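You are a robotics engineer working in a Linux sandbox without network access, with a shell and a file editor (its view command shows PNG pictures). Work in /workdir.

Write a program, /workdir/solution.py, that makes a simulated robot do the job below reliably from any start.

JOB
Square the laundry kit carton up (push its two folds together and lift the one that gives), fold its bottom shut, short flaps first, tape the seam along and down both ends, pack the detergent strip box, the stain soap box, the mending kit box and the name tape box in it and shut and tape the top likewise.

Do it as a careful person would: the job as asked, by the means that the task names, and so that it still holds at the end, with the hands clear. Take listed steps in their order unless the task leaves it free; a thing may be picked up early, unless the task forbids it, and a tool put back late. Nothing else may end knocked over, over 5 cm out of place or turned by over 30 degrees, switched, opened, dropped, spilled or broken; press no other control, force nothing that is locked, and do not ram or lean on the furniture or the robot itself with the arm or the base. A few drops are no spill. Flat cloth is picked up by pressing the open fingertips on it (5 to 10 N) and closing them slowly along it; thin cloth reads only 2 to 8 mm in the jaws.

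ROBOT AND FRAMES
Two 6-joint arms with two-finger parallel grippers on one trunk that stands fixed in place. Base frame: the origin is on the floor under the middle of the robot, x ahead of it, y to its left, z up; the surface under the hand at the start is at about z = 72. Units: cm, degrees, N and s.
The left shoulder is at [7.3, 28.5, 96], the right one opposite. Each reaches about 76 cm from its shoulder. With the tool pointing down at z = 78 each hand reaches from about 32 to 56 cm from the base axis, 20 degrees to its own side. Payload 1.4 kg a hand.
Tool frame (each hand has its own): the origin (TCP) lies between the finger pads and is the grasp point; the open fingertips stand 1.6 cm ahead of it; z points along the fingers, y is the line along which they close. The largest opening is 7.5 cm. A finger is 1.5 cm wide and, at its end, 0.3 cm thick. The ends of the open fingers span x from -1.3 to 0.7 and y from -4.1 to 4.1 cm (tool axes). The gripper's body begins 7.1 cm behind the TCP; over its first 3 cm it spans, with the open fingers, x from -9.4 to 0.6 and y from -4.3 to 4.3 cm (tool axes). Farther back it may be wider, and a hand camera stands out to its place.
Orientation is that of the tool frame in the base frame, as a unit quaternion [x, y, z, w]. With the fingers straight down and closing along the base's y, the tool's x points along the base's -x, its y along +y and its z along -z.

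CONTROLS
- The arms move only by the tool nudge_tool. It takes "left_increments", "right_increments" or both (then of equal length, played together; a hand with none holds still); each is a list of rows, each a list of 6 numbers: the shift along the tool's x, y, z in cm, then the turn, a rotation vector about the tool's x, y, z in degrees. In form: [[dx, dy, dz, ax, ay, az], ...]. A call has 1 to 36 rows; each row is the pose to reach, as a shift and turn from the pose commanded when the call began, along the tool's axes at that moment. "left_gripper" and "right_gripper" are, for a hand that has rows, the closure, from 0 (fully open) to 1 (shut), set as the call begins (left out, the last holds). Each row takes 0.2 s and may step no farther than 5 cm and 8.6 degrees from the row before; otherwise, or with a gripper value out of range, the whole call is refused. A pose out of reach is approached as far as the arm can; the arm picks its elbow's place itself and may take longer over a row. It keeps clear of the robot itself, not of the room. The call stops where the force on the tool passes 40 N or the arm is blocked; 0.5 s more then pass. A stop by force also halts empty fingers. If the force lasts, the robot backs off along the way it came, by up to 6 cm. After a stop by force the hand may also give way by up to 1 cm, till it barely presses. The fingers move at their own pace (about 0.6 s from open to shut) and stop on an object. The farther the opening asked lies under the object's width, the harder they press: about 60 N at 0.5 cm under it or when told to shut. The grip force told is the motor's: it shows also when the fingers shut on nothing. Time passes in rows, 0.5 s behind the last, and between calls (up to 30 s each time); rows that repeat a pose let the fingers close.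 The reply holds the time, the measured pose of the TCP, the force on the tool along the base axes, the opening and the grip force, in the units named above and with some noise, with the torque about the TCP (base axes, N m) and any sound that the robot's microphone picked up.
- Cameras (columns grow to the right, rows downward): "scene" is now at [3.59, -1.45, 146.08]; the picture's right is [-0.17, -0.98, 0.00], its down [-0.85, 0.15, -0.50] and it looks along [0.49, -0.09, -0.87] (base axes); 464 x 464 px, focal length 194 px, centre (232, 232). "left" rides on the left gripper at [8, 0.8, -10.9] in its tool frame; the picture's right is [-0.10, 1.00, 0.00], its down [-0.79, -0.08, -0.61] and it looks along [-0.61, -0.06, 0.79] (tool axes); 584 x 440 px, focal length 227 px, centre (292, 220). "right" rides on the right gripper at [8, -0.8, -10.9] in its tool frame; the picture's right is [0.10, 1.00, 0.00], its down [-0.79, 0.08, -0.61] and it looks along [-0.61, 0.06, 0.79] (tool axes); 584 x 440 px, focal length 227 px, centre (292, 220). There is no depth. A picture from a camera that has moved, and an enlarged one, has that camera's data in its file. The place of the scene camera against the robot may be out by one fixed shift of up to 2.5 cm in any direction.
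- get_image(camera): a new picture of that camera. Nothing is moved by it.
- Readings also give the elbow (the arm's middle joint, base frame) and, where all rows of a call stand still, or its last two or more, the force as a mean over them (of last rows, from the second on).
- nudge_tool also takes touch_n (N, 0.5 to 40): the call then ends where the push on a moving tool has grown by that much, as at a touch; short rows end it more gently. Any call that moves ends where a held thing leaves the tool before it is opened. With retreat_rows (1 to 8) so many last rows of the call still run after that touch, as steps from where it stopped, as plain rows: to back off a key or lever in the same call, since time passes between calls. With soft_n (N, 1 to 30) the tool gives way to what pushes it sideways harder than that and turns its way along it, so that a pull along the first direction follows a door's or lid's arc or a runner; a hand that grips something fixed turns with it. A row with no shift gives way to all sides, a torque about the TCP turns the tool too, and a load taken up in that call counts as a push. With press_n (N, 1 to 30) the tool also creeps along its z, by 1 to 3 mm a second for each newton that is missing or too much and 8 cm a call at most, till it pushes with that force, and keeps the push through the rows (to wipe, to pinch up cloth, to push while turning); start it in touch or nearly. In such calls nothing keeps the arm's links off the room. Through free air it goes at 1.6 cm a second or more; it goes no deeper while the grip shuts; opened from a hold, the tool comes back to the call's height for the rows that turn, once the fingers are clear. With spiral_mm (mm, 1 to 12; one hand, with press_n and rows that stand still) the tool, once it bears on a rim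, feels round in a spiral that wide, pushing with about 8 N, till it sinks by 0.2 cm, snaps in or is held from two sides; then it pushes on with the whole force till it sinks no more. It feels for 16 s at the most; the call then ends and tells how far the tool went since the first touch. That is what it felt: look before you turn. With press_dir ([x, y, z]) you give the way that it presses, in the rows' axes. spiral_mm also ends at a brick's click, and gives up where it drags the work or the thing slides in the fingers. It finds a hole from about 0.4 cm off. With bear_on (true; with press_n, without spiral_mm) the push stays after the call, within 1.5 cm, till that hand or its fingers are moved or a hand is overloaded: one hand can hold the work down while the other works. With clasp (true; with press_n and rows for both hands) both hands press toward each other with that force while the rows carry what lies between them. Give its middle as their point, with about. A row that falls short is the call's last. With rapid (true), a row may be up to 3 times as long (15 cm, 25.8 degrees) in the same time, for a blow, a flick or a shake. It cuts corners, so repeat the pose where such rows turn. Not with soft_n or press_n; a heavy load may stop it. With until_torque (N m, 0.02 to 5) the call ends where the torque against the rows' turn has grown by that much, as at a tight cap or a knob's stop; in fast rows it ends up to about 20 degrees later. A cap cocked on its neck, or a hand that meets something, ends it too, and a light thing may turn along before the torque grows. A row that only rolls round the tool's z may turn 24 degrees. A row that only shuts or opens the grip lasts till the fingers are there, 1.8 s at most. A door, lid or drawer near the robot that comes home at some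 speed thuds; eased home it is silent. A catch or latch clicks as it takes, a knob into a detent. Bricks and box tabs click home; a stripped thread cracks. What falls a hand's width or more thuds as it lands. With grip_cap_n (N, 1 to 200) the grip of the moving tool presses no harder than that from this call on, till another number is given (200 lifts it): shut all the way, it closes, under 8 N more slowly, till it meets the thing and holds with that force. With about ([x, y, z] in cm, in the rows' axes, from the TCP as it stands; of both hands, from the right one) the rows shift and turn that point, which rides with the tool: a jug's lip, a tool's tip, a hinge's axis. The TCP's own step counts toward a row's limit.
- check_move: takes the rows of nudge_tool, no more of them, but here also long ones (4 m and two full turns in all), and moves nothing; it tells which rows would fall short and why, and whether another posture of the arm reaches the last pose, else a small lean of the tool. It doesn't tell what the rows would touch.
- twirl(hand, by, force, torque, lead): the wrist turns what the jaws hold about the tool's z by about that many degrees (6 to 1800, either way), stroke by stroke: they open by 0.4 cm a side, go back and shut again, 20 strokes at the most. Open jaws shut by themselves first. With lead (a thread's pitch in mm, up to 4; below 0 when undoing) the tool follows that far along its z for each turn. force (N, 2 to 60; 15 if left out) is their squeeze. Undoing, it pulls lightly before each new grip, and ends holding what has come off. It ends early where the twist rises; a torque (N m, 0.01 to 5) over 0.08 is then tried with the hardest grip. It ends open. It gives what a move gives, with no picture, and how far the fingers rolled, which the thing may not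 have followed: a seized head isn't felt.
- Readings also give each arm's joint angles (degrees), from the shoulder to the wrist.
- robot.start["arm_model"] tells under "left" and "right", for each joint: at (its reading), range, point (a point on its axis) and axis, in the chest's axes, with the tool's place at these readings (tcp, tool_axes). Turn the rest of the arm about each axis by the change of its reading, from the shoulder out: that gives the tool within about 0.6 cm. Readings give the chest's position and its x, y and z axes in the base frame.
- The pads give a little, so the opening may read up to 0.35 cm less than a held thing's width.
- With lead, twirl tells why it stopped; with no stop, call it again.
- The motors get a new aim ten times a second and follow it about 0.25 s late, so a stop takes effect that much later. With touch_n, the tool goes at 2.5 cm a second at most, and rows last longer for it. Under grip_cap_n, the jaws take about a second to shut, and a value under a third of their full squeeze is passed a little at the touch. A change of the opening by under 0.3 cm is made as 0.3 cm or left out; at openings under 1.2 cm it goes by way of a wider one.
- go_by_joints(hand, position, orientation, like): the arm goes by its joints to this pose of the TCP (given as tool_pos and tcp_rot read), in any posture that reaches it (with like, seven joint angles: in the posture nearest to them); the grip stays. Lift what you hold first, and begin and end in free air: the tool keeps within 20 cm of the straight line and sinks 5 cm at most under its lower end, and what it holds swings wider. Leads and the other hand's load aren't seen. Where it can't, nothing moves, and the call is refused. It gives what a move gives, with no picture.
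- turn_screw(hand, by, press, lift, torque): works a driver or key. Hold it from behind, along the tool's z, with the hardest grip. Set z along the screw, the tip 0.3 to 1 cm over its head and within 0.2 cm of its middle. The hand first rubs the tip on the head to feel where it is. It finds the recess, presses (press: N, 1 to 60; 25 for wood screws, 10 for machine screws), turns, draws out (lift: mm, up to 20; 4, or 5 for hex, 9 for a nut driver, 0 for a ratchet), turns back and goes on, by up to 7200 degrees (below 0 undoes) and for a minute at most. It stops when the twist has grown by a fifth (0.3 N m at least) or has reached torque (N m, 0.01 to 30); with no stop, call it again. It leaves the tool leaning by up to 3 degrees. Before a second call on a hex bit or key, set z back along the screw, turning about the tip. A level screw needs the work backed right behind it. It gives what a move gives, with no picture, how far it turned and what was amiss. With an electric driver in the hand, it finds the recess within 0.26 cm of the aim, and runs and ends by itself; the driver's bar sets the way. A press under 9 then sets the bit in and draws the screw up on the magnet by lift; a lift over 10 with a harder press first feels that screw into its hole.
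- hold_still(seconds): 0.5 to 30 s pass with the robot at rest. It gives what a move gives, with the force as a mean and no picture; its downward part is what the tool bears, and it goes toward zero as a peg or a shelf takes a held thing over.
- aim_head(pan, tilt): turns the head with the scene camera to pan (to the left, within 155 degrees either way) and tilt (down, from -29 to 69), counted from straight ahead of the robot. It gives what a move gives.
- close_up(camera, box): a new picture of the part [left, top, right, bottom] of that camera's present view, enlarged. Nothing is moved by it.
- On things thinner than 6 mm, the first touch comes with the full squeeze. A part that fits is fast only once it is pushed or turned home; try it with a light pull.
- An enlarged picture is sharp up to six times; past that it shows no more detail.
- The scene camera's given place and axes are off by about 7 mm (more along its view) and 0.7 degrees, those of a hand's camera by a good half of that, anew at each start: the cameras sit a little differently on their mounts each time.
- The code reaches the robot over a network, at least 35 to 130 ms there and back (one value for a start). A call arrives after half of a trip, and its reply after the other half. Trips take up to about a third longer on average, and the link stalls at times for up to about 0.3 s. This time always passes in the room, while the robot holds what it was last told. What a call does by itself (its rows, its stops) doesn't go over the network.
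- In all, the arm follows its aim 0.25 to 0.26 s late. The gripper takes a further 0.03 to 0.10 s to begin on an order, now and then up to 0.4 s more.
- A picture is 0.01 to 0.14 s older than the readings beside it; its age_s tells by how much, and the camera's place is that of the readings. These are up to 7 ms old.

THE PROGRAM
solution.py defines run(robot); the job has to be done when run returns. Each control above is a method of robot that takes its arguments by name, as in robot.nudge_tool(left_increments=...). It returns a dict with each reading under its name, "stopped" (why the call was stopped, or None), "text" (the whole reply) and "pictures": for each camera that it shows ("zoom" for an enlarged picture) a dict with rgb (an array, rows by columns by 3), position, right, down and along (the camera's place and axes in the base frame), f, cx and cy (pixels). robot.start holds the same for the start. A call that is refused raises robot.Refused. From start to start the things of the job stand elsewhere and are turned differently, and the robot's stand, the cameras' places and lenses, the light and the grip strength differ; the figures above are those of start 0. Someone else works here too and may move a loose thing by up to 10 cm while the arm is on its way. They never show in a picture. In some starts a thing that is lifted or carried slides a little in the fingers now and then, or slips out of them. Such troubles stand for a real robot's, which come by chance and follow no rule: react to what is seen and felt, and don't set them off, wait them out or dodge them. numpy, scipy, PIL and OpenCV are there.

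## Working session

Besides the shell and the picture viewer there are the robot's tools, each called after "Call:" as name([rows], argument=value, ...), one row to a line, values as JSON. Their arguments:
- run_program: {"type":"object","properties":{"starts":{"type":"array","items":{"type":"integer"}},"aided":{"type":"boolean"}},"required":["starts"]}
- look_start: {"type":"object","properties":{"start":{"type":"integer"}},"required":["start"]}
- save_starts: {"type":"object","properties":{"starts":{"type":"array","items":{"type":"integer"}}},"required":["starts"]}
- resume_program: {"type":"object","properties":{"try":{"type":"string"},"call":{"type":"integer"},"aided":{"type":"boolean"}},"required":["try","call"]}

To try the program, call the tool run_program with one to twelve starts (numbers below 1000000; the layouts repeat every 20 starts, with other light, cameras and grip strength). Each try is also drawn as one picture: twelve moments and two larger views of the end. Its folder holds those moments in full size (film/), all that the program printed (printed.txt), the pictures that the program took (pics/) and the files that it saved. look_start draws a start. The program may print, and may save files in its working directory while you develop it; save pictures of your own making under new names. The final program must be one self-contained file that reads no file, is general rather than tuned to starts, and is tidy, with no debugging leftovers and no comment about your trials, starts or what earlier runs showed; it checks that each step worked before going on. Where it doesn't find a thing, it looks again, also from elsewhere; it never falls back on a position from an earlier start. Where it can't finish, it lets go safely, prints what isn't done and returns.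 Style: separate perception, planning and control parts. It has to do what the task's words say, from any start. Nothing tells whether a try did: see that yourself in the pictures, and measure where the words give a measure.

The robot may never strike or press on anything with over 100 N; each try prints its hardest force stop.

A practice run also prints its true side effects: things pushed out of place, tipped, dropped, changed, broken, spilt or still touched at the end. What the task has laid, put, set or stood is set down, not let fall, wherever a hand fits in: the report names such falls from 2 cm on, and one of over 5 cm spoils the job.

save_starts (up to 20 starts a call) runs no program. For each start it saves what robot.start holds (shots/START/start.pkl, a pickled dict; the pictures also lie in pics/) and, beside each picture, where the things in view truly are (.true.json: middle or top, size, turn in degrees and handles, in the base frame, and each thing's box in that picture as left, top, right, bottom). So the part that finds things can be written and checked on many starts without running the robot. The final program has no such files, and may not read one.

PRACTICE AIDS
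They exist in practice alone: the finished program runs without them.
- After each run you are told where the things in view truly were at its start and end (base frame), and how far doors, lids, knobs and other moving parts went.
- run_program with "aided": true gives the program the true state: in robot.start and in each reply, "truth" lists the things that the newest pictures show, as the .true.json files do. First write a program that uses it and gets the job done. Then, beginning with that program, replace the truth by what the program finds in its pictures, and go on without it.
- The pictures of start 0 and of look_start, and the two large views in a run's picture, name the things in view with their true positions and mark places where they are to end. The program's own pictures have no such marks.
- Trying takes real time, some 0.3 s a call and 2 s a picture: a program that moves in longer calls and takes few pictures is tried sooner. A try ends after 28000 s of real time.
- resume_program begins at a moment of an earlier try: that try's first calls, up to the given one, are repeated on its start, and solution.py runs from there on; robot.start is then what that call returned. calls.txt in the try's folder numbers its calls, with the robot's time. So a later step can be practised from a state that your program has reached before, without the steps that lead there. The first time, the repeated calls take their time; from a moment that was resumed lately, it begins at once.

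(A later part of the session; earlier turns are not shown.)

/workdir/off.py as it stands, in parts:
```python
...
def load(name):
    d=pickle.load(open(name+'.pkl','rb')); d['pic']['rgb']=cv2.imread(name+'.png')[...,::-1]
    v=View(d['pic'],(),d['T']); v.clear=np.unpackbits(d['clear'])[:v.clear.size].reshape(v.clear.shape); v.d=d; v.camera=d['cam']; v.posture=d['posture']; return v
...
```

```bash
cd /workdir; cat lib/i_flaps.py lib/j_tape.py
```

```text
class Folding(Turning):
    """Folding the upper flaps of the standing carton shut, each hand from its own side of the seam."""
    # A fingertip's ways: how far out from the middle and how high over the rim, the tool's lean and the push in N.
    FLARE = ((8.3, 10.0, 36), (8.6, 5.8, 36), (12.0, 5.6, 35), (14.2, 4.8, 33), (15.5, 3.7, 31), (12.5, 6.0, 34), (12.0, 11.0, 36))
    SPLAY = ((7.3, 5.7, 42), (9.0, 5.2, 42), (10.2, 4.6, 42), (6.5, 6.0, 42), (6.5, 11.0, 42))
    SHORT = ((11.2, 5.7, 35), (9.7, 5.2, 33), (8.2, 4.3, 31), (7.0, 2.9, 28), (6.3, 1.2, 26),
             (6.6, -2.0, 22, -1), (7.3, -3.4, 18, -2), (8.3, -4.1, 15, -3), (9.0, -4.5, 13, -4), (9.5, -4.7, 12, -5))
    LONG = ((13.2, 11.0, 34), (12.5, 6.3, 28), (8.8, 6.0, 26), (7.4, 5.5, 28), (6.0, 4.9, 32), (4.6, 4.2, 38), (3.4, 2.8, 44), (2.9, 0.6, 46))

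    def seam(self, carton=None):
        """A frame in the middle of the carton's rim, x along the seam and away from the robot."""
        carton = carton or self.carton
        return level(carton['x'], carton['y'], wrapped(carton['yaw'] + 20, 180) - 20, BOARD_Z + carton.rim)

    def plan_flaps(self, options, steps, at, touch=(), sides=('left', 'right')):
        """For each hand, what gives its poses for some steps; `at(arm, *choice, *step)` is a hand's pose."""
        arms = [self.arms[side] for side in sides]
        tasks = [(options, lambda *c, arm=arm: [at(arm, *c, *step[:3]) for step in steps]) for arm in arms]
        if len(arms) == 2:
            choices = self.plan_both(*tasks, but=[self.carton], touch=touch)
        else:
            choices = [self.plan(*sides, *tasks[0], -2.0, but=[self.carton], avoid=[Cluster(self.other(*sides).balls())])]
        return [lambda *steps, arm=arm, c=c: [at(arm, *c, *step) for step in steps] for arm, c in zip(arms, choices)]

    def plan_shorts(self, steps):
        S, (T, half) = self.seam(), self.carton.changed(**{'long+': -12, 'long-': -12}).parts()
        squaring = np.clip(0.17 * (90 - self.carton['spread']), -2.5, 2.5)

        def at(arm, yaw, tilt, out, height, lean, push=0.0, down=0.0):
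            R, (out, height) = rot(Y, tilt * arm.way) @ tool_down(-arm.way * yaw, lean), (np.resize(v, 2)[int(arm.way < 0)] for v in (out, height))
            tip = [-arm.way * out, arm.way * np.interp(height, (-3.5, 1, 4.5, 5.7), (2.8, 0, squaring, squaring - 0.8)), height - 0.4]
            return arm.kin.straining(S @ tip_at(R, tip), push * arm.way * S[:3, 0] - down * Z)

        return self.plan_flaps(variants((85, 72, 98, 60), (0, 7, -7, 14)), steps, at, [Block(T[i], half[i]) for i in (5, 7)])

    def over_long(self, arm, yaw, along, out, height, lean, push=0.0, down=0.0):
        S = self.seam()
        T = S @ tip_at(tool_down(-arm.way * yaw, lean), [along, arm.way * out, height])
        return arm.kin.straining(T, -push * arm.way * S[:3, 1] - down * Z)

    def plan_longs(self, middle):
        return self.plan_flaps(variants((80, 65, 95, 50), middle * np.array([1, 0.5, 0])), self.LONG, self.over_long)

    def plan_splay(self, steps):
        """Pulling the long walls apart along a diagonal takes the shear out of a limp tube."""
        spread = self.carton['spread']
        skew = self.carton.limp * (np.clip(0.9 + 0.33 * (spread - 90), 0.2, 3.4) + 7.5 * cos(spread))
        return self.plan_flaps(variants((80, 65, 95, 50)), steps, lambda arm, yaw, *step: self.over_long(arm, yaw, -arm.way * skew, *step))

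    def approach(self, left, right, steps):
        """Bring both fingertips over the carton and down to where they begin their push."""
        self.go_both(*left(steps[0]), *right(steps[0]), 0.0)
        self.confirm(self.carton)
        self.move(*left(steps[1]), *right(steps[1]), speed=8)

    def flare(self, plan, steps, seconds):
        """Bend two opposite flaps outward."""
        left, right = plan(steps)
        self.approach(left, right, steps)
        self.march(left(*steps[2:5]), right(*steps[2:5]))
        self.wait(seconds)
        self.move(left(*steps[5:]), right(*steps[5:]), speed=8)

    def flare_longs(self):
        """Take the long flaps out of the short ones' way."""
        leaning = np.clip(max(self.carton['long+'], self.carton['long-']), 0, 40)
        out, height = min(4.4, HALF[1] - FLAP * sin(leaning) - 1.2), FLAP * cos(leaning) - 1.7
        self.flare(self.plan_splay, ((out, 10.5, 42), (out, height, 42)) + self.SPLAY, 3)
        self.carton = self.carton.changed(**{'long+': -12, 'long-': -12})

    def open_wide(self, place, yaw):
        """Flare all four flaps at a place that both hands reach, to let a hand in between them."""
        self.shift_to(*place, self.carton['yaw'] + wrapped(yaw - self.carton['yaw'], 180))
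        self.flare_longs()
        self.flare(self.plan_shorts, self.FLARE, 5)
        self.find_flaps(-28, -12, 7, 16)
        print('  flared', [round(self.carton[name]) for name in Carton.UPPER])
        if max(self.carton['short+'], self.carton['short-']) > -8 and self.upsets < 2:
            self.carton = self.carton.changed(**dict.fromkeys(Carton.UPPER, -10))
            raise Upset('a short flap has not stayed flared')

    def give_way(self):
        """Take both fingertips off flaps that do not fold."""
        away = unit((self.left.tip - self.right.tip) * (1, 1, 0))
        self.move(*([shifted(arm.pose, arm.way * out * away + up * Z) for out, up in ((0.5, 0), (3, 1.5), (3, 9))] for arm in self.arms.values()), speed=8)
        return False

    def ends(self):
        """The short flaps by the hand that folds them."""
        return dict(zip(self.arms, ('short-', 'short+')[::1 if self.seam()[:3, 0] @ self.carton.foot[:3, 0] > 0 else -1]))

    def fold_shorts(self, packed):
        """Fold the short flaps far past the level, so that they stay there; False if they jam.

        In the packed carton the far one goes only as far as the goods."""
        flared = np.radians([max(0.0, -self.carton[name]) for name in self.ends().values()])
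        out = 13.5 + FLAP * np.sin(flared)
        start = (out + 0.4, 10.0, 36), (out, FLAP * np.cos(flared) - 1.85, 36)
        left, right = self.plan_shorts(start + self.SHORT + (((6.9, 6.3), (-2.7, 1.2), 22),) * packed)
        self.approach(left, right, start)
        self.servo(*left(start[1]), *right(start[1]), tries=1)
        if not self.march(left(*self.SHORT[:5]), right(*self.SHORT[:5])):
            return self.give_way()
        if packed:
            self.move(right=right(*self.SHORT[5:7]), speed=2, touch_n=7)
        why = self.move(left(*self.SHORT[5:]), None if packed else right(*self.SHORT[5:]), speed=3, hold=2, touch_n=24)
        print('  shorts', self.left.force.round(), self.right.force.round(), round(self.right.tip[2] - self.seam()[2, 3], 1), str(why)[:70])
        leaving, ways = [(7.4, -3.0, 19), (7.0, 0, 25), (7.0, 4, 30), (7.0, 11, 40)], {'left': left, 'right': right}

        def way_out(side):
            return ways[side](leaving[int(self.arms[side].tip[2] - self.seam()[2, 3] > -2.7)], *leaving[1:])

        if packed and 'other' in str(why):
            self.wait(15)
            self.move(right=way_out('right')[:3] + right((11, 11, 40)), speed=7)
            del ways['right']
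            why = self.move(left(*self.SHORT[6:]), speed=3, hold=2, touch_n=24)
        if not why:
            self.wait(20)
        self.move(**{side: way_out(side) for side in ways}, speed=7)
        return True

    def fold_over(self, side, ways):
        """Fold the long flaps in turn, one hand pressing its short flap and the carton down till a long flap lies over it."""
        arm, first = self.arms[side], self.other(side)
        S, (T, half) = self.seam(), self.carton.parts()
        folding = first.kin.balls(first.kin.solve(np.array(ways[first.side](*self.LONG))))

        def over(yaw, lean, out, height):
            return S @ tip_at(tool_down(-arm.way * yaw, lean), [-arm.way * out, 3.0 * arm.way, height])

        hold = self.plan(side, variants((85, 72, 98, 60), (32, 26, 38), (7.3, 6.3)), lambda *c: [over(*c, height) for height in (11, -1)], -2.0,
                         but=[self.carton], touch=[Block(T[i], half[i]) for i in (5, 7)], avoid=[Cluster(folding.reshape(-1, 4))])
        self.go_both(**{side: over(*hold, 11), first.side: ways[first.side](self.LONG[0])[0]}, opening=0.0)
        self.confirm(self.carton)
        self.move(**{side: over(*hold, 3)}, speed=8)
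        self.servo(**{side: over(*hold, -0.5)}, tries=1, speed=4)
        self.move(**{side: shifted(arm.aim, -3.2 * Z)}, speed=2, touch_n=5)
        self.move(**{side: arm.kin.straining(arm.aim, -9 * Z)}, speed=2)
        self.move(**{first.side: ways[first.side](self.LONG[1])}, speed=8)
        folded = self.march(**{first.side: ways[first.side](*self.LONG[2:7])})
        if folded:
            self.move(**{first.side: ways[first.side](self.LONG[7], (2.9, 0.5, 46, 0, 6))}, speed=3)
        self.move(**{side: [over(*hold, 4), over(*hold, 11)] + ways[side](*self.LONG[:2]) * folded}, speed=8)
        return folded and self.march(**{side: ways[side](*self.LONG[2:7])})

    def fold_longs(self, holder):
        """Fold the long flaps and press their creases; False if they are held up by the short ones."""
        left, right = self.plan_longs(-2.0 * self.arms[holder].way if holder else 0.0)
        if holder:
            folded = self.fold_over(holder, dict(left=left, right=right))
        else:
            self.approach(left, right, self.LONG)
            folded = self.march(left(*self.LONG[2:7]), right(*self.LONG[2:7]))
        if not folded:
            return self.give_way()
        self.move(left(self.LONG[7]), right(self.LONG[7]), speed=4)
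        self.move(left((2.9, 0.4, 46, 0, 10)), right((2.9, 0.4, 46, 0, 10)), speed=2)
        self.wait(20)
        leaving = (3.3, 2.6, 44), (5, 6, 44), (9, 12, 40)
        self.move(left(*leaving), right(*leaving), speed=8)
        return True

    def find_flaps(self, short, long, span=4.0, turn=10.0):
        """Find the carton, whose upper flaps are expected at about these angles, and the angles that they have."""
        expected = self.carton.changed(spread=90, **dict(zip(Carton.UPPER, (short, long) * 2)))
        views = self.watch(expected)
        carton = search(expected, views, span, turn, 1.0)[0]
        for _ in range(2):
            for part, name in ((5, 'long+'), (7, 'long-')):
                carton = scan(carton, name, np.arange(-45, 92, 5), views, part, self.board)
            for part, name in ((4, 'short+'), (6, 'short-')) if min(carton['long+'], carton['long-']) < 35 else ():
                carton, shut = scan(carton, name, np.arange(105, -75, -5), views, part, self.board), carton.changed(**{name: 90})
                if carton[name] > 80 or (short > 80 and quality(shut, views, 0.35, parts=[part]) > 0.8):
                    carton = shut
            free = [name for name in Carton.UPPER if name[0] == 'l' or carton[name] < 70] + ['spread'] * int(carton.stance == 'stilts' and long < 20)
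            carton, rating = fitted(carton, views, 1.5, 5, self.loose([self.carton]), **dict.fromkeys(free, 6))
        self.carton = carton
        if rating < 0.5:
            self.find_carton(carton, **dict.fromkeys(free, 6))

    def fold_shut(self, packed):
        """Fold the short flaps and then the long ones."""
        place = self.work_place()
        if packed:
            self.find_flaps(-28, -15)
        for attempt in range(5):
            off = wrapped(self.carton['yaw'] + 19, 180)
            if self.shift_to(*place, self.carton['yaw'] - off + np.clip(off, -8, 6), (3.5 if attempt else 5 + 2 * packed, 12)) and (packed or attempt):
                self.find_flaps(self.carton['short+'], self.carton['long+'])
            for again in range(3):
                if self.carton['spread'] > 94 or max(self.carton['long+'], self.carton['long-']) > -4 or (attempt and not again):
                    self.flare_longs()
                    self.find_flaps(self.carton['short+'], -18)
            self.find_flaps(90 if self.fold_shorts(packed) else 0, -12)
            raised = [side for side, name in self.ends().items() if self.carton[name] <= 80] or ['right'] * packed
            if len(raised) < 2 and min(self.carton['short+'], self.carton['short-']) > 50:
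                self.find_flaps(90, 52 if self.fold_longs(*raised or [None]) else 0)
                if min(self.carton['long+'], self.carton['long-']) > 35:
                    return
            self.upsets += 1
        raise Failed('the flaps do not fold shut')


class Handling(Folding):
    """Finding the tape gun and moving it about with the right hand; a hold is the hand's pose along the gun's own axes."""
    WEIGHT, MASS_POINT = 4.7, np.array([-1.5, -1.2, 2.9])

    @staticmethod
    def hold_on(gun, flip, lean, by_roll=False, tilt=0.0):
        """A hold from above, across the roll or on the handle.

        On the handle it lies farther back where the plate is in the way, and higher where the hand leans over the roll."""
        over = max(0.0, -0.075 * lean) * (not flip and not gun.on_edge)
        point = apply(gun.frame, (-9.5 if gun.up == Gun.FLAT else -11.8, *Gun.HANDLE[1:])) + (0.035 * abs(tilt) - 0.6 + over) * Z
        return inv(gun.frame) @ pose(tool_down(gun['yaw'] + flip, lean), apply(gun.frame, 2.7 * Z) + 1.5 * Z if by_roll else point)

    @staticmethod
    def reaching(gun, hold, tilt):
        """The hand's pose for a hold; if it comes tilted, the gun rolls into line as the fingers close."""
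        T = gun.frame @ hold
        return turned(T, gun.foot[:3, 0], tilt, T[:3, 3])

    def bearing(self, gun, hold, push=(0, 0, 0)):
        """The command that holds the gun at a pose against its weight and pushes with its roller."""
        kin, back = self.right.kin, inv(hold)
        return kin.straining(kin.straining(gun @ hold, self.WEIGHT * Z, apply(back, self.MASS_POINT)), push, apply(back, Gun.ROLLER))

    def gun_spots(self, yaws, up=Gun.FLAT):
        """Places for the gun on the right part of the board."""
        spots = [Gun(*apply(self.board.foot, [x, y, 0])[:2], self.board['yaw'] + yaw, up)
                 for x, y, yaw in itertools.product(range(-6, 13, 3), range(-39, -14, 3), yaws)]
        return [gun for gun in spots if (np.abs(apply(inv(self.board.foot), gun.balls()[2:, :3])[:, :2]) < (16, 43)).all()
                and PLATFORM.distance(gun.balls() + [0, 0, 6, 0]) > 1.5]

    def fit_gun(self, guess, views, span, turn):
        """The gun near a guess and the quality of the fit, which is poor if it would lie within the carton."""
        others = self.loose([self.gun])
        gun, rating = fitted(guess, views, span, turn, others)
        if np.any(np.abs(apply(inv(self.board.foot), gun.corners())[:, :2]) > (19, 46)) and rating < 0.7:
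            gun, rating = max((fitted(gun.changed(pitch=pitch), views, 2, 8, others, pitch=4, rise=1) for pitch in (0, 7, -7)), key=lambda fit: fit[1])
        return gun, rating * (0.5 if Block(*self.carton.bounds()).distance(gun.balls()) < -3 else 1)
< truncated lines 245-297 >
...up)))
        opening = self.jaws(gun, hold)[0]
        out = self.right.aim @ pose(p=-(9 if opening == OPEN else 4.5) * Z)
        self.release('right', opening if opening == OPEN else 5.6, [out, shifted(out, 5 * Z)])

    def holds(self, gun):
        """The ranked ways (flip, lean, by the roll, tilt) to take the gun where it is."""
        def way(*choice):
            return [shifted(self.reaching(gun, self.hold_on(gun, *choice), choice[3]), up * Z) for up in (0, 8)]

        flips, leans = (0, 180), (10, 25, -5, -20, 40, -35)
        options = [(cost + 0.05 * abs(choice[3]), choice) for cost, choice in variants(flips, leans, [False], (0, 12, -12, 24, -24))
                   if gun.on_edge or choice[0] or choice[1] - abs(choice[3]) / 2 >= -20]
        roll = Cluster(gun.balls()[4:] - [0, 0, 0, 3 if gun.up == Gun.FLAT else 1])
        ranked = self.ranked('right', options, way, 6.0, but=[self.gun], avoid=[roll])
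        if gun.on_edge:
            options = [(cost + 1.5, choice) for cost, choice in variants(flips, leans, [True], [0])]
            ranked += self.ranked('right', options, way, OPEN, but=[self.gun], touch=[Cluster(gun.balls()[:3])])
        return sorted(ranked, key=lambda option: -option[0])

    def plan_move(self, goals):
        """The room left, the best hold and tilt to take the gun with, and the best of some goals (cost, gun) for that hold."""
        plans, untilted = [], {option[2][:3]: option for option in self.holds(self.gun)[::-1]}
        for merit, left, choice, _ in untilted.values():
            hold = self.hold_on(self.gun, *choice)
            put = self.ranked('right', [(cost, (goal, goal.frame)) for cost, goal in goals], lambda _, T: [T @ hold, shifted(T @ hold, 6 * Z)],
                              self.jaws(self.gun, hold)[0] - 1, but=[self.gun], load=placed(inv(hold), Gun.BALLS))[0]
            plans.append((min(merit, put[0]) + 0.3 * (merit + put[0]), min(left, put[1]), (hold, choice[3]), put[2][0]))
        return max(plans, key=lambda plan: plan[0])[1:]

    def plan_righting(self):
        """A move that rolls the gun about its length, toward lying on its plate."""
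        toward, rolls = (Gun.ON_BACK, (82, 76)) if self.gun.up == Gun.FLIPPED else (Gun.FLAT, (66, 56, 48))
        middle = apply(self.board.foot, [2, -28, 0])
        return self.plan_move([(0.5 * i + 0.08 * math.dist(middle, spot.foot[:3, 3]), spot) for i, roll in enumerate(rolls) for spot in
                               self.gun_spots(range(0, 360, 30), np.multiply(self.gun.up, cos(roll)) + np.multiply(toward, sin(roll)))])

    def topple(self, thing, half, height, cost):
        """Push a thing that stands on edge over with a fingertip, at some height; `cost` rates its own y (1) or the opposite way."""
        def way(toward, yaw, lean):
            R, ahead = tool_down(yaw, lean), thing.foot[:3, 1] * toward
            start = thing.foot[:3, 3] + height * Z - ahead * (half + bulge(R, ahead, 2.0))
            return [tip_at(R, start + ahead * along + up * Z) for along, up in ((-2, 6), (-2, 0), (2.8 + 0.55 * height, 0), (2.8 + 0.55 * height, 6))]

        costs = {toward: cost(toward) for toward in (1, -1)}
        options = [(price + costs[choice[0]], choice) for price, choice in variants(costs, (0, 30, -30, 60, -60, -90), (15, 0, 30, 45, 55))]
        side, (_, left, choice, _) = max(((side, self.ranked(side, options, way, but=[thing])[0]) for side in self.arms), key=lambda plan: plan[1][0])
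        print('  topple', side, round(left, 1), choice, costs)
        if left < -1.0:
            raise Stuck(f'the {thing.name} is out of reach')
        self.go(side, way(*choice)[0], 0.0)
        self.move(**{side: way(*choice)[1:3]}, speed=4, hold=3)
        self.move(**{side: way(*choice)[3]}, speed=8)

    def topple_gun(self):
        """Tip the gun over to the side where it stays on the board and can be taken."""
        def cost(toward):
            T = turned(self.gun.frame, self.gun.foot[:3, 0], -90 * toward, apply(self.gun.foot, [0, 2.6 * toward, 0]))
            fallen = Gun(*apply(T, Gun.MIDDLE * Z)[:2], heading(T[:3, 0]), Gun.FLAT if T[2, 2] > 0 else Gun.FLIPPED)
            free = min(obstacle.distance(fallen.balls()) for obstacle in self.obstacles([self.gun]))
            beyond = (np.abs(apply(inv(self.board.foot), fallen.foot[:3, 3])[:2]) - (16, 44)).max()
            return 1.5 * (fallen.up == Gun.FLIPPED) + np.clip([-self.holds(fallen)[0][1], -free, beyond], 0, 6).sum()

        self.topple(self.gun, 2.9, 9.0, cost)

    def shove_gun(self):
        """Push the gun toward where the right hand can take it."""
        def cost(gun):
            ends = apply(gun.frame, [Gun.HANDLE - 5 * X, Gun.MIDDLE * Z])
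            off_board = np.maximum(np.abs(apply(inv(self.board.foot), ends)[:, :2]) - (9, 38), 0).sum()
            off_reach = np.maximum(np.abs(np.linalg.norm(ends[:, :2] - self.right.kin.base, axis=1) - 34) - 8, 0).sum()
            return off_board + 0.6 * off_reach + 0.5 * self.crowding(gun, [Block(T, half + 5) for T, half in [self.carton.bounds()]])

        self.gun = self.shove(self.gun, cost, (3, 6))

    def plan_toward(self, goal):
        """A move of the gun to a goal or, failing that, to where it comes nearer to it."""
        if self.gun.up != Gun.FLAT:
            return self.plan_righting()
        plan = self.plan_move([(0.0, goal)])
        if plan[0] < -0.5:
            return self.plan_move([(np.dot(gap(spot.foot, goal.foot), (0.05, 0.02)), spot) for spot in self.gun_spots(range(0, 360, 30))])
        return plan

    def move_gun(self, goal, askew=12.0):
        """Bring the gun to a place, and see that it lies there on its plate."""
        for moves in range(14):
            distance, angle = gap(self.gun.frame, goal.frame)
            if distance < 2.8 and angle < askew:
                return
            if not moves:
                self.find_gun()
            left, hold, place = self.plan_toward(goal)
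            if left < -0.5:
                self.margin = -3.5
                left, hold, place = self.plan_toward(goal)
            print('  gun', self.gun.up, np.round(list(self.gun.values.values())), round(left, 1), hold[1], np.round(list(place.values.values())), np.round(place.up, 2))
            try:
                if left < -0.5:
                    self.topple_gun() if self.gun.on_edge else self.shove_gun()
            except Stuck:
                if left < -3.0:
                    raise
                left = 0.0
            if left >= -0.5:
                self.take_gun(*hold)
                self.lay_gun(place)
            self.margin = 0.0
            self.find_gun()
        raise Failed('the tape gun does not get to its place')


class Taping(Handling):
    """Working the tape gun with the right hand while the left one holds the flaps down."""
    WORKING = pose(tool_down(180, -25), [-10, -2.6, 2.3])  # the hold to tape with
    # The roller's way: how far along the seam and how high over the lid, the gun's slope, and the push along and up in N.
    STRIP = ((17.8, -3.5, 83, 0, 0), (16, -5, 84, 0, 0), (12.6, -5, 84, -5, 0), (12.6, -2.8, 82, -4, 1), (12.6, 1, 79, -2.2, 1),
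             (10.7, 1.25, 76, -1, -7), (8, 1.25, 72, -1.5, -8), (4.5, 1.25, 67, -1, -8), (-5, 1.25, 55, -1.5, -8), (-5, 14, 55, 0, 0))
    laid = None

    @staticmethod
    def gun_on(S, along, up, slope, aside=0.0):
        """The gun's pose with its roller at a place over the seam S."""
        u, v = cos(slope) * X - sin(slope) * Z, sin(slope) * X + cos(slope) * Z
        return S @ tip_at(np.column_stack([u, v, np.cross(u, v)]), [along, aside, PLY + up], Gun.ROLLER)

    def holding(self, S, yaw, lean, up=0.5, force=0.0, along=-7.0):
        return self.left.kin.straining(S @ tip_at(tool_down(yaw, lean), [along, 0, up]), -force * Z)

    def taping_room(self, carton):
        """The room left when this carton is taped, and the left hand's turn and lean for it."""
        S, load = self.seam(carton), placed(inv(self.WORKING), Gun.BALLS)
        limits = dict(but=[self.carton, self.gun], touch=[Block(*carton.changed(**dict.fromkeys(Carton.UPPER, 90)).bounds())])
        _, right, _, q = self.ranked('right', variants(), lambda: [self.gun_on(S, *step[:3]) @ self.WORKING for step in self.STRIP],
                                     load=load, **limits)[0]
        _, left, choice, _ = self.ranked('left', variants((0, 10, -10), (45, 55, 35)), lambda *c: [self.holding(S, *c, 1.5), self.holding(S, *c, 7, 0, -11)],
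                                         OPEN, avoid=[Cluster(self.right.kin.balls(q[7], 2.3, load))], **limits)[0]
        return min(left, right), choice

    def taping_spot(self):
        """The carton where it is best taped: with room to spin it, and turned so that the gun works over the board."""
        middle = self.work_place()
        spots = [self.carton.changed(x=middle[0] + x, y=middle[1] + y, yaw=yaw)
                 for x in (0, -2.5, 2.5) for y in (0, -3, -6, 3) for yaw in (-42, -50, -58, -66)]

        def merit(spot):
            spinning = min(self.clearance(spot.changed(yaw=yaw)) for yaw in range(0, 180, 30))
            far = max(0.0, math.dist(spot.foot[:2, 3], self.left.kin.base) - 54)
            cost = 0.08 * math.dist(middle, spot.foot[:2, 3]) + 0.6 * far + 0.05 * abs(spot['yaw'] + 61)
            return min(self.taping_room(spot)[0], 3.0) + min(spinning, 2.5) - cost

        return max(spots, key=merit)

    def gun_place(self, carton):
        """Where the gun can lie so that the right hand takes it both ways, clear of the spinning carton."""
        spinning = Cluster(np.array([[carton['x'], carton['y'], BOARD_Z + z, 15.0] for z in (0, 8, 16)]))
        options = [(0.01 * (gun['yaw'] - self.board['yaw']) + 0.04 * math.dist(apply(inv(self.board.foot), gun.foot[:3, 3]), (4, -32, 0))
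                    + 0.3 * max(0.0, 5 - spinning.distance(gun.balls())), (gun,))
                   for gun in self.gun_spots(range(0, 100, 8)) if spinning.distance(gun.balls()) > 0]

        def way(gun):
            return [shifted(gun.frame @ hold, up * Z) for hold in (self.hold_on(gun, 0, 10), self.WORKING) for up in (0, 9)]

        return self.plan('right', options, way, opening=5.5, but=[self.gun, self.carton], avoid=[spinning])[0]

    def resting_place(self, home):
        """A place for the gun close to where it lay at first, where the hand has room to let go of it."""
        middle = apply(home.foot, [-3.6, -1, 0])
        places = [(0.06 * abs(turn) + 0.6 * abs(out), shifted(turned(home.foot, Z, turn, middle), out * self.board.foot[:3, 0]))
                  for turn in (0, 8, -8, 14, -14, 19, -19) for out in (0, 1.5)]
        guns = [(cost, Gun(*T[:2, 3], heading(T[:3, 0]))) for cost, T in places]
        return max(guns, key=lambda option: min(self.plan_move([(0.0, option[1])])[0], 3.0) - option[0])[1]

    def lay_strip(self, rack):
        """Lay one strip up the far end wall and along the seam, well past its middle.

        If it came off the roll in one piece, `laid` is where the carton stood for it."""
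        S, (_, choice), off = self.seam(), self.taping_room(self.carton), np.zeros(5)

        def roller(*steps):
            return [self.bearing(self.gun_on(S, *step[:3]), self.WORKING, S[:3, :3] @ (step[3], 0, step[4])) for step in steps + off]

        def rolled():
            return apply(inv(S) @ self.right.pose @ inv(self.WORKING), Gun.ROLLER)[::2] - (0, PLY)

        self.go('left', self.holding(S, *choice, 9), OPEN)
        self.confirm(self.carton)
        self.servo(self.holding(S, *choice, 5.5), tries=1)
        self.move([self.holding(S, *choice, 2), self.holding(S, *choice, 0.5, 7)], speed=4, hold=2)
        print('  hold', self.left.force.round(), end=' ')
        self.move(self.left.kin.straining(self.left.aim, -np.clip(21 - self.left.force[2], 0, 12) * Z), speed=3, hold=2)
        print(self.left.force.round())
        self.left.busy, self.carton = True, self.carton.changed(**dict.fromkeys(Carton.UPPER, 90))
        self.find_gun()
        distance, angle = gap(self.gun.frame, rack.frame)
        if distance > 4.5 or angle > 20:
            raise Upset('the tape gun has been moved')
        self.take_gun(self.WORKING)
        self.go('right', *roller(self.STRIP[0]), speed=15)
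        self.move(right=roller(self.STRIP[1]), speed=8, hold=2)
        self.move(right=roller(self.STRIP[2]), speed=3, hold=2)
        wall, self.heard = rolled()[0], []
        off[0] = np.clip(wall - self.STRIP[2][0], -1.5, 1.5)
        self.move(right=roller(self.STRIP[3]), speed=3)
        for up in np.arange(-1.8, 4, 0.55):  # feel for the edge: a roller that flies over it breaks the tape
            self.move(right=roller((self.STRIP[4][0], up, *self.STRIP[4][2:])), speed=2, hold=1)
            print('  edge', round(up, 1), rolled(), self.heard[-1:])
            if rolled()[0] < wall - 0.9:
                break
        off[1] = np.clip(rolled()[1] - self.STRIP[5][1], -2, 2)
        self.move(right=roller(*self.STRIP[5:8]), speed=3, hold=1)
        print('  lid', rolled(), self.heard)
        whole = 'rip' in str(self.heard) and 'snap' not in str(self.heard) and rolled()[0] < self.STRIP[6][0]
        self.left.busy = False
        self.move([self.holding(S, *choice, 2.5), self.holding(S, *choice, 7, 0, -11)], speed=8)
        self.make_way('left', self.right.kin.balls(self.right.kin.solve(np.array(roller(*self.STRIP[7:]))), 2.3, self.right.load))
        if rolled()[0] < self.STRIP[6][0]:
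            self.move(right=roller(self.STRIP[8]), speed=3, hold=1)
        self.move(right=roller((rolled()[0] - off[0], *self.STRIP[9][1:])), speed=6)
        self.laid = self.carton.foot if whole else None
        self.lay_gun(rack)

    def shows_tape(self, views):
        """Whether tape is seen up to the seam's far end; looks from elsewhere while a part of that is hidden."""
        seen, banded = taped(self.seam(), views)
        for _ in range(2):
            if banded.mean() < 0.85 and not seen.all():
                views = views + self.watch(self.carton, elsewhere=True)
                seen, banded = taped(self.seam(), views)
        print('  taped', seen.sum(), banded.sum())
        return banded.sum() > 0.85 * seen.sum()

    def tape_end(self, spot, yaw, rack):
        """Turn one end of the carton away from the robot and tape the seam from there."""
        self.move_gun(rack)
        if self.laid is None:
            self.shift_to(spot['x'], spot['y'], yaw)
            self.lay_strip(rack)
        views = self.find_carton(self.carton, 4, 10)
        whole, self.laid = self.laid is not None and gap(self.laid, self.carton.foot)[0] < 3, None
        for name in ('long+', 'long-'):
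            self.carton = scan(self.carton, name, (90, 55), views)
        if not whole or min(self.carton['long+'], self.carton['long-']) < 90 or not self.shows_tape(views):
            raise Upset('the tape does not lie as it should')
```

```bash
cd /workdir; cat lib/dbg.py; cat lib/x3.py | head -30; cat mk; cat ed.py; grep -n "def edges" -A14 lib/b_shapes.py; grep -n "def leant" -A8 lib/a_geo.py; grep -n "def bulge" -A10 lib/a_geo.py
```

```text
# ---- development aids (not part of the final program)
import pickle, time
np.set_printoptions(precision=2, suppress=True, linewidth=170)
_call, _play = Rig.call, Rig.play
Rig.n = 0; Rig.VERBOSE = False
def call(self, name, **kw):
    self.n += 1
    r = _call(self, name, **kw)
    self.truth = {t['name'].replace('laundry kit carton', 'c'): t for t in r.get('truth') or []} or getattr(self, 'truth', {})
    return r
def play(self, rows, grip, options):
    for side, way in rows.items():
        k = self.arms[side].kin; q = k.solve(np.array(way)); m = k.margin(q)
        if m.min() < 1.1: print('!! limit', side, q[m.argmin()].round())
    held = self.right.load is not None and isinstance(self.right.held, Gun)
    try: why = _play(self, rows, grip, options)
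    finally:
        t = self.truth.get('red tape gun')
        if held and t:
            a, r = self.right, self.reply; F = inv(a.pose @ inv(a.hold)); f = lambda v: ','.join(f'{x:.1f}' for x in v)
            with open('grip.txt', 'a') as o: o.write(f"#{self.n} {r['t']:.0f}s rows={len(rows.get('right', []))} z={a.pose[2, 3]:.0f} up={f(F[:3, 2])} h={f(apply(F, t['handles'][0]))} c={f(apply(F, t['centre']))} F={f(a.force)} ff={r['right_finger_force']} w={a.width} {r.get('heard', '')} {str(r['stopped'] or '')[:90]}\n")
    if self.VERBOSE or (why and 'touch_n' not in options):
        s = f"#{self.n}"
        for side in rows:
            a = self.arms[side]
            F = inv(getattr(self, 'ref', np.eye(4))); pt = TIP; f = lambda v: ','.join(f'{x:.1f}' for x in v)
            s += f" {side[0].upper()} p={f(apply(F @ a.pose, pt))} c={f(apply(F @ a.aim, pt))} F={','.join(f'{x:.0f}' for x in F[:3, :3] @ a.force)}" + (f" w={a.width}" if a.width > .1 else '')
        s += ''.join(f" {n.split()[1][0].upper()}{n.split()[2][0]}={t['now']:.0f}" for n, t in sorted(self.truth.items()) if 'now' in t and (n == 'c left wall' and abs(t['now'] - 90) > 3 or n.endswith('flap') and abs(t['now'] - self.__dict__.setdefault('was', {}).get(n, 0)) > 3 and not self.was.update({n: t['now']})))
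        C = true_frame(self) if getattr(self, 'body', 0) else None
        if C is not None and self.body == 2: s += f" C={f(apply(F, C[:3, 3])[:2])}/{wrapped(heading(F[:3, :3] @ C[:3, 1]), 180):.0f}" + (f" tilt={math.degrees(math.acos(min(1, abs(C[2, 0])))):.0f}" if abs(C[2, 0]) < .999 else '')
        elif C is not None: s += f" C={f(C[:3, 3])} top={f(C[:3, 0])} tilt={math.degrees(math.asin(np.clip(C[2, 0], -1, 1))):.0f} seam={wrapped(heading(C[:3, 1]), 180):.0f}/{math.degrees(math.asin(np.clip(C[2, 1], -1, 1))):.0f}"
        print(s, self.reply.get('heard', ''), ('STOP ' + why[8:70] + ''.join(f' q={self.arms[s].q.round()}' for s in rows if 'meet' in why)) if why else '')
    return why
Rig.call, Rig.play = call, play
_view_of = Cell.view_of
def view_of(self, camera, picture):
    v = _view_of(self, camera, picture); v.n = self.n
    name = f'v{self.n:03d}{camera[0]}'
    cv2.imwrite(name + '.png', v.rgb[..., ::-1])
    pickle.dump(dict(pic={k: x for k, x in picture.items() if k != 'rgb'}, T=v.T, clear=np.packbits(v.clear), cam=camera, truth=getattr(self, 'truth', {}), board=self.board and self.board.values,
                     carton=self.carton and (self.carton.values, self.carton.stance), posture=getattr(v, 'posture', None), tag=getattr(self, 'tag', '')), open(name + '.pkl', 'wb'))
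    return v
Cell.view_of = view_of
SKIP = ('steps', 'robot', 'lenses', 'reply', 'saved')
def flat(o):
    if isinstance(o, (Shape, Arm, Kinematics)): return ('obj', type(o).__name__, flat(o.__dict__))
    if isinstance(o, dict): return {k: flat(v) for k, v in o.items()}
    return o
def unflat(o):
    if isinstance(o, tuple) and len(o) == 3 and isinstance(o[0], str) and o[0] == 'obj':
        x = object.__new__(globals()[o[1]]); x.__dict__.update(unflat(o[2])); return x
    if isinstance(o, dict): return {k: unflat(v) for k, v in o.items()}
    return o
def mark(self, tag=''):
    self.saved = getattr(self, 'saved', {})
    self.saved[self.n] = pickle.dumps(flat({k: v for k, v in self.__dict__.items() if k not in SKIP + ('left', 'right')}))
    pickle.dump(self.saved, open('state.pkl', 'wb'))
def resumed(cls, robot, run='', at=None):
    import glob, os
    best = []
    for f in [f for f in sorted(glob.glob(f'/workdir/runs/{run}*/state.pkl'))[::-1] if int(f.split('/')[3].split('_')[0]) >= 75][:200]:
        for n, b in pickle.load(open(f, 'rb')).items():
            if at and n != at: continue
            arms = pickle.loads(b)['arms']
            best.append((round(sum(np.abs(a[2]['q'] - a[2]['offsets'] - np.array(robot.start[s + '_joint angles'])[Kinematics.USED]).sum() for s, a in arms.items()), 1), len(best), os.path.dirname(f), n))
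    miss, _, d, n = min(best); print('resumed', d[-11:], n, miss)
    class R: start = pickle.load(open(f"/workdir/shots/{int(d.split('start')[1]) % 40}/start.pkl", 'rb'))
    g = cls(R); g.robot = robot; g.saved = pickle.load(open(d + '/state.pkl', 'rb'))
    g.__dict__.update(unflat(pickle.loads(g.saved[n]))); g.left, g.right = g.arms['left'], g.arms['right']
    for a in g.arms.values(): a.kin.range[2, 0] = Kinematics.STRETCHED + a.offsets[2]; [a.__dict__.setdefault(k, None) for k in ('astray', 'held', 'hold')]
    for o in (g.gun, g.home):
        if o is not None: o.__dict__.setdefault('up', Gun.FLAT)
    for k, v in g.packets.items(): g.packets[k] = Packet(v['x'], v['y'], v['yaw'], k)
    if 'left_tool_pos' in robot.start: g.reply = robot.start
    g.upsets = 0
    if miss > 3:
        for a in g.arms.values(): a.read(robot.start); a.astray = True
    return g
Cell.mark = mark
def true_frame(g):
    loc = {'front': [0, 0, -7.67], 'back': [0, 0, 7.67], 'left': [0, 11.15, 0], 'right': [0, -11.15, 0]}
    a, b = [], []
    for n, t in g.truth.items():
        w = n.split()
        if n == 'c': a.append(loc['front']); b.append(t['centre'])
        elif w[0] == 'c' and w[-1] == 'wall': a.append(loc[w[1]]); b.append(t['centre'])
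        elif w[0] == 'c' and w[-1] == 'flap':
            h = (5.05 if w[1] in ('front', 'back') else 4.65) * (1 if w[2] == 'top' else -1)
            a.append(np.add(loc[w[1]], [h, 0, 0])); b.append(t['pivot'])
    if len(a) < 3 or abs(g.truth.get('c left wall', {'now': 90})['now'] - 90) > 20: return None
    a, b = np.array(a, float), np.array(b, float)
    R = Rotation.align_vectors(b - b.mean(0), a - a.mean(0))[0].as_matrix()
    return pose(R, b.mean(0) - R @ a.mean(0))
def show(g, tag=''):
    C = true_frame(g); s = f"#{g.n} {g.reply['t']:.0f}s {tag}"
    if C is not None: s += f" {C[0, 3]:.0f},{C[1, 3]:.0f},{C[2, 3]:.0f}/{wrapped(heading(C[:3, 1]), 180):.0f}"
    for n, t in sorted(g.truth.items()):
        w = n.split()
        if 'now' in t and (n == 'c left wall' or (w[-1] == 'flap' and abs(t['now']) > 1.5)):
            if abs(t['now'] - g.__dict__.setdefault('shown', {}).get(n, 0)) > 2.5: s += f" {w[1][0].upper()}{w[2][0]}={t['now']:.0f}"; g.shown[n] = t['now']
    if g.carton: s += f" | {g.carton['x']:.0f},{g.carton['y']:.0f}/{wrapped(g.carton['yaw'], 180):.0f} " + ','.join(f'{g.carton[k]:.0f}' for k in ('spread',) + Carton.UPPER)
    s += ' ' + ' '.join(sorted({w for h in g.heard for w in re.findall('rip|snap|thud|crack|click', h)})); g.heard = []
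    print(s)
Cell.show = show
_fitted = fitted
def fitted(shape, views, *a, **k):
    r = _fitted(shape, views, *a, **k)
    if r[1] < 0.55 or Rig.VERBOSE: print('  fit', getattr(shape, 'name', type(shape).__name__)[:6], round(r[1], 2), len(views), getattr(shape, 'up', ''))
    return r
_ranked, _choose_pair = Cell.ranked, choose_pair
def plan(self, side, options, way, least=-0.5, **limits):
    _, left, choice, _ = self.ranked(side, options, way, **limits)[0]
    if left < 1 or Rig.VERBOSE: print('  plan', way.__qualname__.split('.')[1], side, round(left, 1), choice)
    if left < least: raise Failed(f'the {side} arm has no room for its next move')
    return choice
def choose_pair(*a, **k):
    r = _choose_pair(*a, **k)
    if r[0] < 1 or Rig.VERBOSE: print('  pair', round(r[0], 1), r[1:])
    return r
Cell.plan = plan
def steps(g, *names):
    for name in names:
        try: (getattr(g, name) if isinstance(name, str) else name)()
        except Failed as e: print('FAILED', e); g.show(); return False
        g.show(name if isinstance(name, str) else ''); g.mark()
    return True
_move = Rig.move
Rig.SPLIT = False
def move(self, left=None, right=None, **k):
    n = max(len(w) if isinstance(w, list) else 1 for w in (left, right))
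    if not Rig.SPLIT or n == 1 or k.get('spin') == 42: return _move(self, left, right, **k)
    for i in range(n):
        why = _move(self, *(w[min(i, len(w) - 1)] if isinstance(w, list) else w for w in (left, right)), **{**k, 'hold': k.get('hold', 0) * (i == n - 1)})
        if why: return why
Rig.move = move

_persist = Job.persist
def persist(self, step, *a):
    n = self.n
    try: return _persist(self, step, *a)
    finally:
      if self.n > max(n, getattr(self, 'last_shown', 0)) or step is self.steps[0][1]:
        self.n > getattr(self, 'last_shown', 0) and self.show(getattr(step, '__name__', '')[:6]); self.last_shown = self.n; self.left_steps = len(self.steps) - (step is self.steps[0][1]); self.mark()
Job.persist = persist
def go_on(robot, left=None, run='', at=None):
    g = resumed(Job, robot, run, at); g.steps = g.steps[-(left or g.left_steps):]
    return g
def logged(fn, n=2):
    import builtins
    log = open('log.txt', 'w'); say = builtins.print; last = []
    def quiet(*a, **k):
        say(*a, file=log, flush=True); last.append(' '.join(map(str, a))[:150])
    globals()['print'] = quiet
    try: fn()
    finally: say('\n'.join(last[-n:]))
def run(robot):
    g = Job(robot); g.survey()
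    def tp(n):
        g.view('scene'); t = g.truth.get(n); return None if t is None else (np.round(t['centre'], 1).tolist(), round(t['yaw']))
    def drag(side, thing, name, local, vec, force):
        arm = g.arms[side]; p = apply(thing.foot, local); az = heading(p[:2] - arm.kin.base)
        way = lambda yaw, lean, toward: [tip_at(leant(yaw, lean, toward), p + s * np.array(vec) + up * Z) for s, up in ((0, 4), (0, 0), (0.5, 0), (1, 0))]
        _, left, c, _ = g.ranked(side, variants(az + np.array([0, 45, -45, 90, -90]), (10, 22, 34, 45), (az, az - 45 * arm.way, 180)), way, but=[thing])[0]
        w = way(*c); print(name, side, round(left, 1), np.round(c), 'before', tp(name), 'vec', np.round(vec, 1), force)
        if left < -0.5: return
        g.go(side, w[0], 0.0); g.servo(**{side: shifted(w[1], 1.8 * Z)}, tries=2, speed=6)
        g.move(**{side: shifted(arm.aim, -3.2 * Z)}, speed=2, touch_n=5)
        lag = arm.aim[:3, 3] - arm.pose[:3, 3] + np.clip(arm.tip[2] - p[2], -0.8, 0.8) * Z
        g.move(**{side: arm.kin.straining(shifted(w[1], lag), -force * Z)}, speed=2, hold=1); t0 = arm.tip.copy(); f0 = arm.force.round()
        g.move(**{side: [arm.kin.straining(shifted(T, lag), -force * Z) for T in w[2:]]}, speed=3, hold=2)
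        print('   tip moved', (arm.tip - t0).round(1), f0, arm.force.round())
        g.move(**{side: shifted(arm.pose, 6 * Z)}, speed=8); g.back_off(thing)
        print('   after', tp(name))
    B = g.board.foot
    if abs(g.board['yaw']) > 20:
        drag('right', g.carton, 'c', [-4, -2, 1.3], 7 * B[:3, 1] + 3 * B[:3, 0], 4)
        g.find_tube(g.carton, 10, 20)
        drag('right', g.carton, 'c', [-8, -2, 1.3], 5 * B[:3, 0], 8)
        p = g.packets['stain soap box']; drag('left', p, p.name, [0, 0, 2 * p.half[2]], [-6, 6, 0], 2)
    else:
        for n, v, f in (('name tape box', [7, 0, 0], 2), ('detergent strip box', [3, 6, 0], 5), ('mending kit box', [0, 4, 0], 0)):
            p = g.packets[n]; drag('left', p, n, [0, 0, 2 * p.half[2]], v, f)
#!/bin/bash
cd /workdir; f=""; for a in "$@"; do f="$f $(ls lib/$a*.py | head -1)"; done; cat $f > solution.py; python3 -c "import ast;ast.parse(open('solution.py').read())"
def sub(p,a,b,n=1):
    p='/workdir/lib/'+p if '/' not in p else p
    import glob; p=glob.glob(p+'*')[0]
    s=open(p).read(); assert s.count(a)>=1,(p,a); open(p,'w').write(s.replace(a,b) if n==0 else s.replace(a,b,n))
def cut(p,a,b,new):
    import glob; p=glob.glob('/workdir/lib/'+p+'*')[0]
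    s=open(p).read(); i=s.index(a); j=s.index(b,i) if b else len(s); open(p,'w').write(s[:i]+new+s[j:])
52:    def edges(self):
53-        """The squared radius at which it rubs on the board, and where it can be pushed along: (point, direction, height there)."""
54-        half = self.bounds()[1]
55-        return half[:2] @ half[:2] / 3.5, [(np.cross(normal, Z) * half * share - normal * half, normal, 2 * half[2])
56-                                           for normal in (X, -X, Y, -Y) for share in np.linspace(-0.84, 0.84, 13)]
57-
58-
59-class Board(Shape):
60-    """The black face of the work board; x points away from the robot."""
61-    COLOURS = ('dark',)
62-    SPACING = 2.5
63-
64-    def parts(self):
65-        return (self.foot @ pose(p=[0, 0, -0.01]))[None], np.array([[16.5, 43.5, 0.01]])
66-
--
169:    def edges(self):
170-        roll = [(5.45 * out, -out, 5.5) for out in (rot(Z, angle) @ X for angle in (50, 70, 90, 110, 130, 150, 235, 255))]
171-        handle = [(np.array([x, -2.6 + 1.15 * side, 0]), -side * Y, 4.2) for x in (-9, -12, -15) for side in (1, -1)]
172-        mirror = np.array([1, self.up[2], 1])
173-        return 35.0, [(point * mirror, normal * mirror, top) for point, normal, top in roll + handle]
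174-
175-    def balls(self):
176-        return placed(self.frame, self.BALLS)
134:def leant(yaw, lean, toward):
135-    """Tool axes pointing down and turned by yaw, the fingers then leant toward a heading."""
136-    return rot(rot(Z, toward) @ Y, -lean) @ tool_down(yaw)
137-
138-
139-def bulge(R, toward, height):
140-    """How far the shut fingers stand out beyond their tip, toward a wall that rises `height` above the tip."""
141-    points = (SHUT - TIP) @ R.T
142-    return float((points[points[:, 2] <= max(height, 1.0)] @ toward).max())
139:def bulge(R, toward, height):
140-    """How far the shut fingers stand out beyond their tip, toward a wall that rises `height` above the tip."""
141-    points = (SHUT - TIP) @ R.T
142-    return float((points[points[:, 2] <= max(height, 1.0)] @ toward).max())
143-
144-
145-def tip_at(R, p, tip=TIP):
146-    return pose(R, np.asarray(p, float) - R @ tip)
147-
148-
149-class Kinematics:
```

```bash
cd /workdir; grep -v "^  edge\|^  push\|^  hold" runs/139_start41/log.txt | cut -c1-190 | head -70; for s in 1 21 101 121; do python3 - <<EOF
import json,glob
T={}
for f in glob.glob('shots/$s/pics/*.true.json'):
    j=json.load(open(f)); j=j if isinstance(j,list) else j.get('things',j)
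    for t in j: T[t['name']]=t
print($s,[(n[:5],T[n]['centre'],T[n]['yaw']) for n in T if n.endswith('box')])
EOF
done
```

```text
#24 60s begin | 30,-14/90 2,0,0,0,0 
  folds 2.8 (12, 0, 13) (0, -7)
  folds 2.5 (0, 10, 13) (0, 15)
#85 201s square 37,-8,81/86 Lw=92 | 37,-7/87 92,0,0,0,0 
  stand right 1.7 [ 3. 50. -1. 44.] [-80.  34. -10.] 0.9
#102 242s stand 33,-10,86/11 Bb=-12 | 34,-9/12 88,0,0,0,0 
  pinch 5.0 5.3 16.0
  shorts [4. 0. 4.] [-5.  0.  1.] -4.8 None
#181 396s <lambd 33,-11,86/-6 Bb=53 Fb=53 Lb=98 Rb=99 | 33,-10/-5 90,90,52,90,53 
  tape 34 -13 -58 3.2 [ 34. -48.  16.   0.   0.]
  gun (0, 0, 1) [ 35. -47.   0.   0.   0.] 3.5 0 [ 34. -48.  16.   0.   0.] [0 0 1]
  width 2.17 [-0. -0.  1.]
  pinch 5.0 4.7 15.8
[ 1.  0. 18.]
  confirm tape gun 0.58 0.58 [0. 1.] 3
  width 2.17 [ 0. -1.  0.]
  lid [3.57 0.5 ] ['rip', 'rip, rip, rip, rip']
  taped 9 9
#266 586s tape_e 33,-14,86/-53 Bb=91 Fb=90 Lw=87 | 33,-13/-51 90,90,90,90,90 rip snap
  pinch 5.0 5.0 23.3
  pinch 5.0 4.8 16.2
[-6.  8. 19.]
  confirm tape gun 0.63 0.63 [0. 1.] 3
  width 2.17 [-0.  0.  1.]
  lid [4.03 0.42] ['rip', 'rip', 'rip, rip, rip']
  taped 9 9
#343 743s tape_e 34,-14,86/-60 | 35,-13/-58 90,90,90,90,90 rip snap
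  pinch 5.0 4.2 23.1
  tip {-542: np.float64(1.5), -362: np.float64(1.3)}
  pinch 9.0 8.3 23.1
  tip {-553: np.float64(2.5)}
  pinch 9.0 8.6 23.1
#390 824s <lambd 33,-11,78/78 | 34,-10/79 90,0,0,0,0 
  fill left 33 -4 -22
  pair -1.8 ((60, 38, 0, 0.6), (60, 50, -30, 0.3))
  pair -99.0 ((0, 38, 0, 0.6), (60, 28, 30, 0.9))
  pinch 5.0 3.1 23.0
  pinch 7.8 5.7 22.8
  pair -1.6 ((-60, 28, -30, 0.6), (30, 28, -30, 0.6))
  pinch 5.0 4.2 16.0
  pair 0.3 ((85, 7), (85, 0))
  flared [-32, -19, 90, -19]
a short flap has not stayed flared; trying again
  pair 0.7 ((72, 14), (85, 0))
  flared [-31, -19, 90, -21]
a short flap has not stayed flared; trying again
  pair 0.8 ((85, 14), (98, 0))
  flared [-32, -19, 90, -20]
#520 1022s open_w 33,-5,78/-18 Bt=-19 Ft=-19 Lt=-31 Rb=96 Rt=-30 | 33,-4/-17 90,-32,-19,90,-20 
  pack deter 0.8 (0, 0, 12, -7)
  confirm detergent strip box 0.72 0.8 [0.8 0. ] 3
  stow [ 0.  12.  18.   2.2] depth 0.2
  inside 6.7 0.0 0.0 0.0
#543 1069s pack 33,-5,78/-18 Rb=90 | 33,-4/-17 90,-32,-19,90,-20 
  pack stain 1.0 (0, -2.6, 0, 0)
  confirm stain soap box 0.61 0.61 [0. 0.] 3
  stow [-2.6  0.  18.   2.2] depth -0.2
  inside 7.1 2.9 0.0 0.0
#565 1113s pack 33,-5,78/-18 | 33,-4/-17 90,-32,-19,90,-20 
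  pack mendi 2.5 (180, -1.3, 18, 0)
  confirm mending kit box 0.69 0.74 [0.6 0. ] 3
  stow [-1.3 18.  18.   3.8] depth -0.1
  inside 3.6 2.4 7.2 0.0
#587 1152s pack 33,-5,78/-18 | 33,-4/-17 90,-32,-19,90,-20 
  pack name  -3.0 (0, 1.3, 12, -7)
  shove name  left 2.1 [-3.1  1.7  0. ] 3 [ -4.  34. 180.] 33.2 31.0
  confirm name tape box 0.67 0.7 [0.2 0. ] 3
  stroke [0.  0.  0.3] [0. 0. 0.]
[0. 0. 0.] [-1.  0.  1.]
  pack name  -2.9 (0, 1.3, -6, -7)
1 [('deter', [41.5, 12.1, 74.3], -155.0), ('stain', [26.6, 25.6, 74.4], -90.0), ('mendi', [29.8, 14.7, 74.0], -103.0), ('name ', [19.8, 24.6, 74.1], 100.0)]
21 [('deter', [41.5, 12.1, 74.3], -155.0), ('stain', [26.6, 25.6, 74.4], -90.0), ('mendi', [29.8, 14.7, 74.0], -103.0), ('name ', [19.8, 24.6, 74.1], 100.0)]
101 [('deter', [41.5, 12.1, 74.3], -155.0), ('stain', [26.5, 25.6, 74.4], -90.0), ('mendi', [29.8, 14.7, 74.0], -103.0), ('name ', [19.8, 24.6, 74.1], 100.0)]
121 [('deter', [41.5, 12.1, 74.3], -155.0), ('stain', [26.6, 25.6, 74.4], -90.0), ('mendi', [29.8, 14.7, 74.0], -103.0), ('name ', [19.8, 24.6, 74.1], 100.0)]
```

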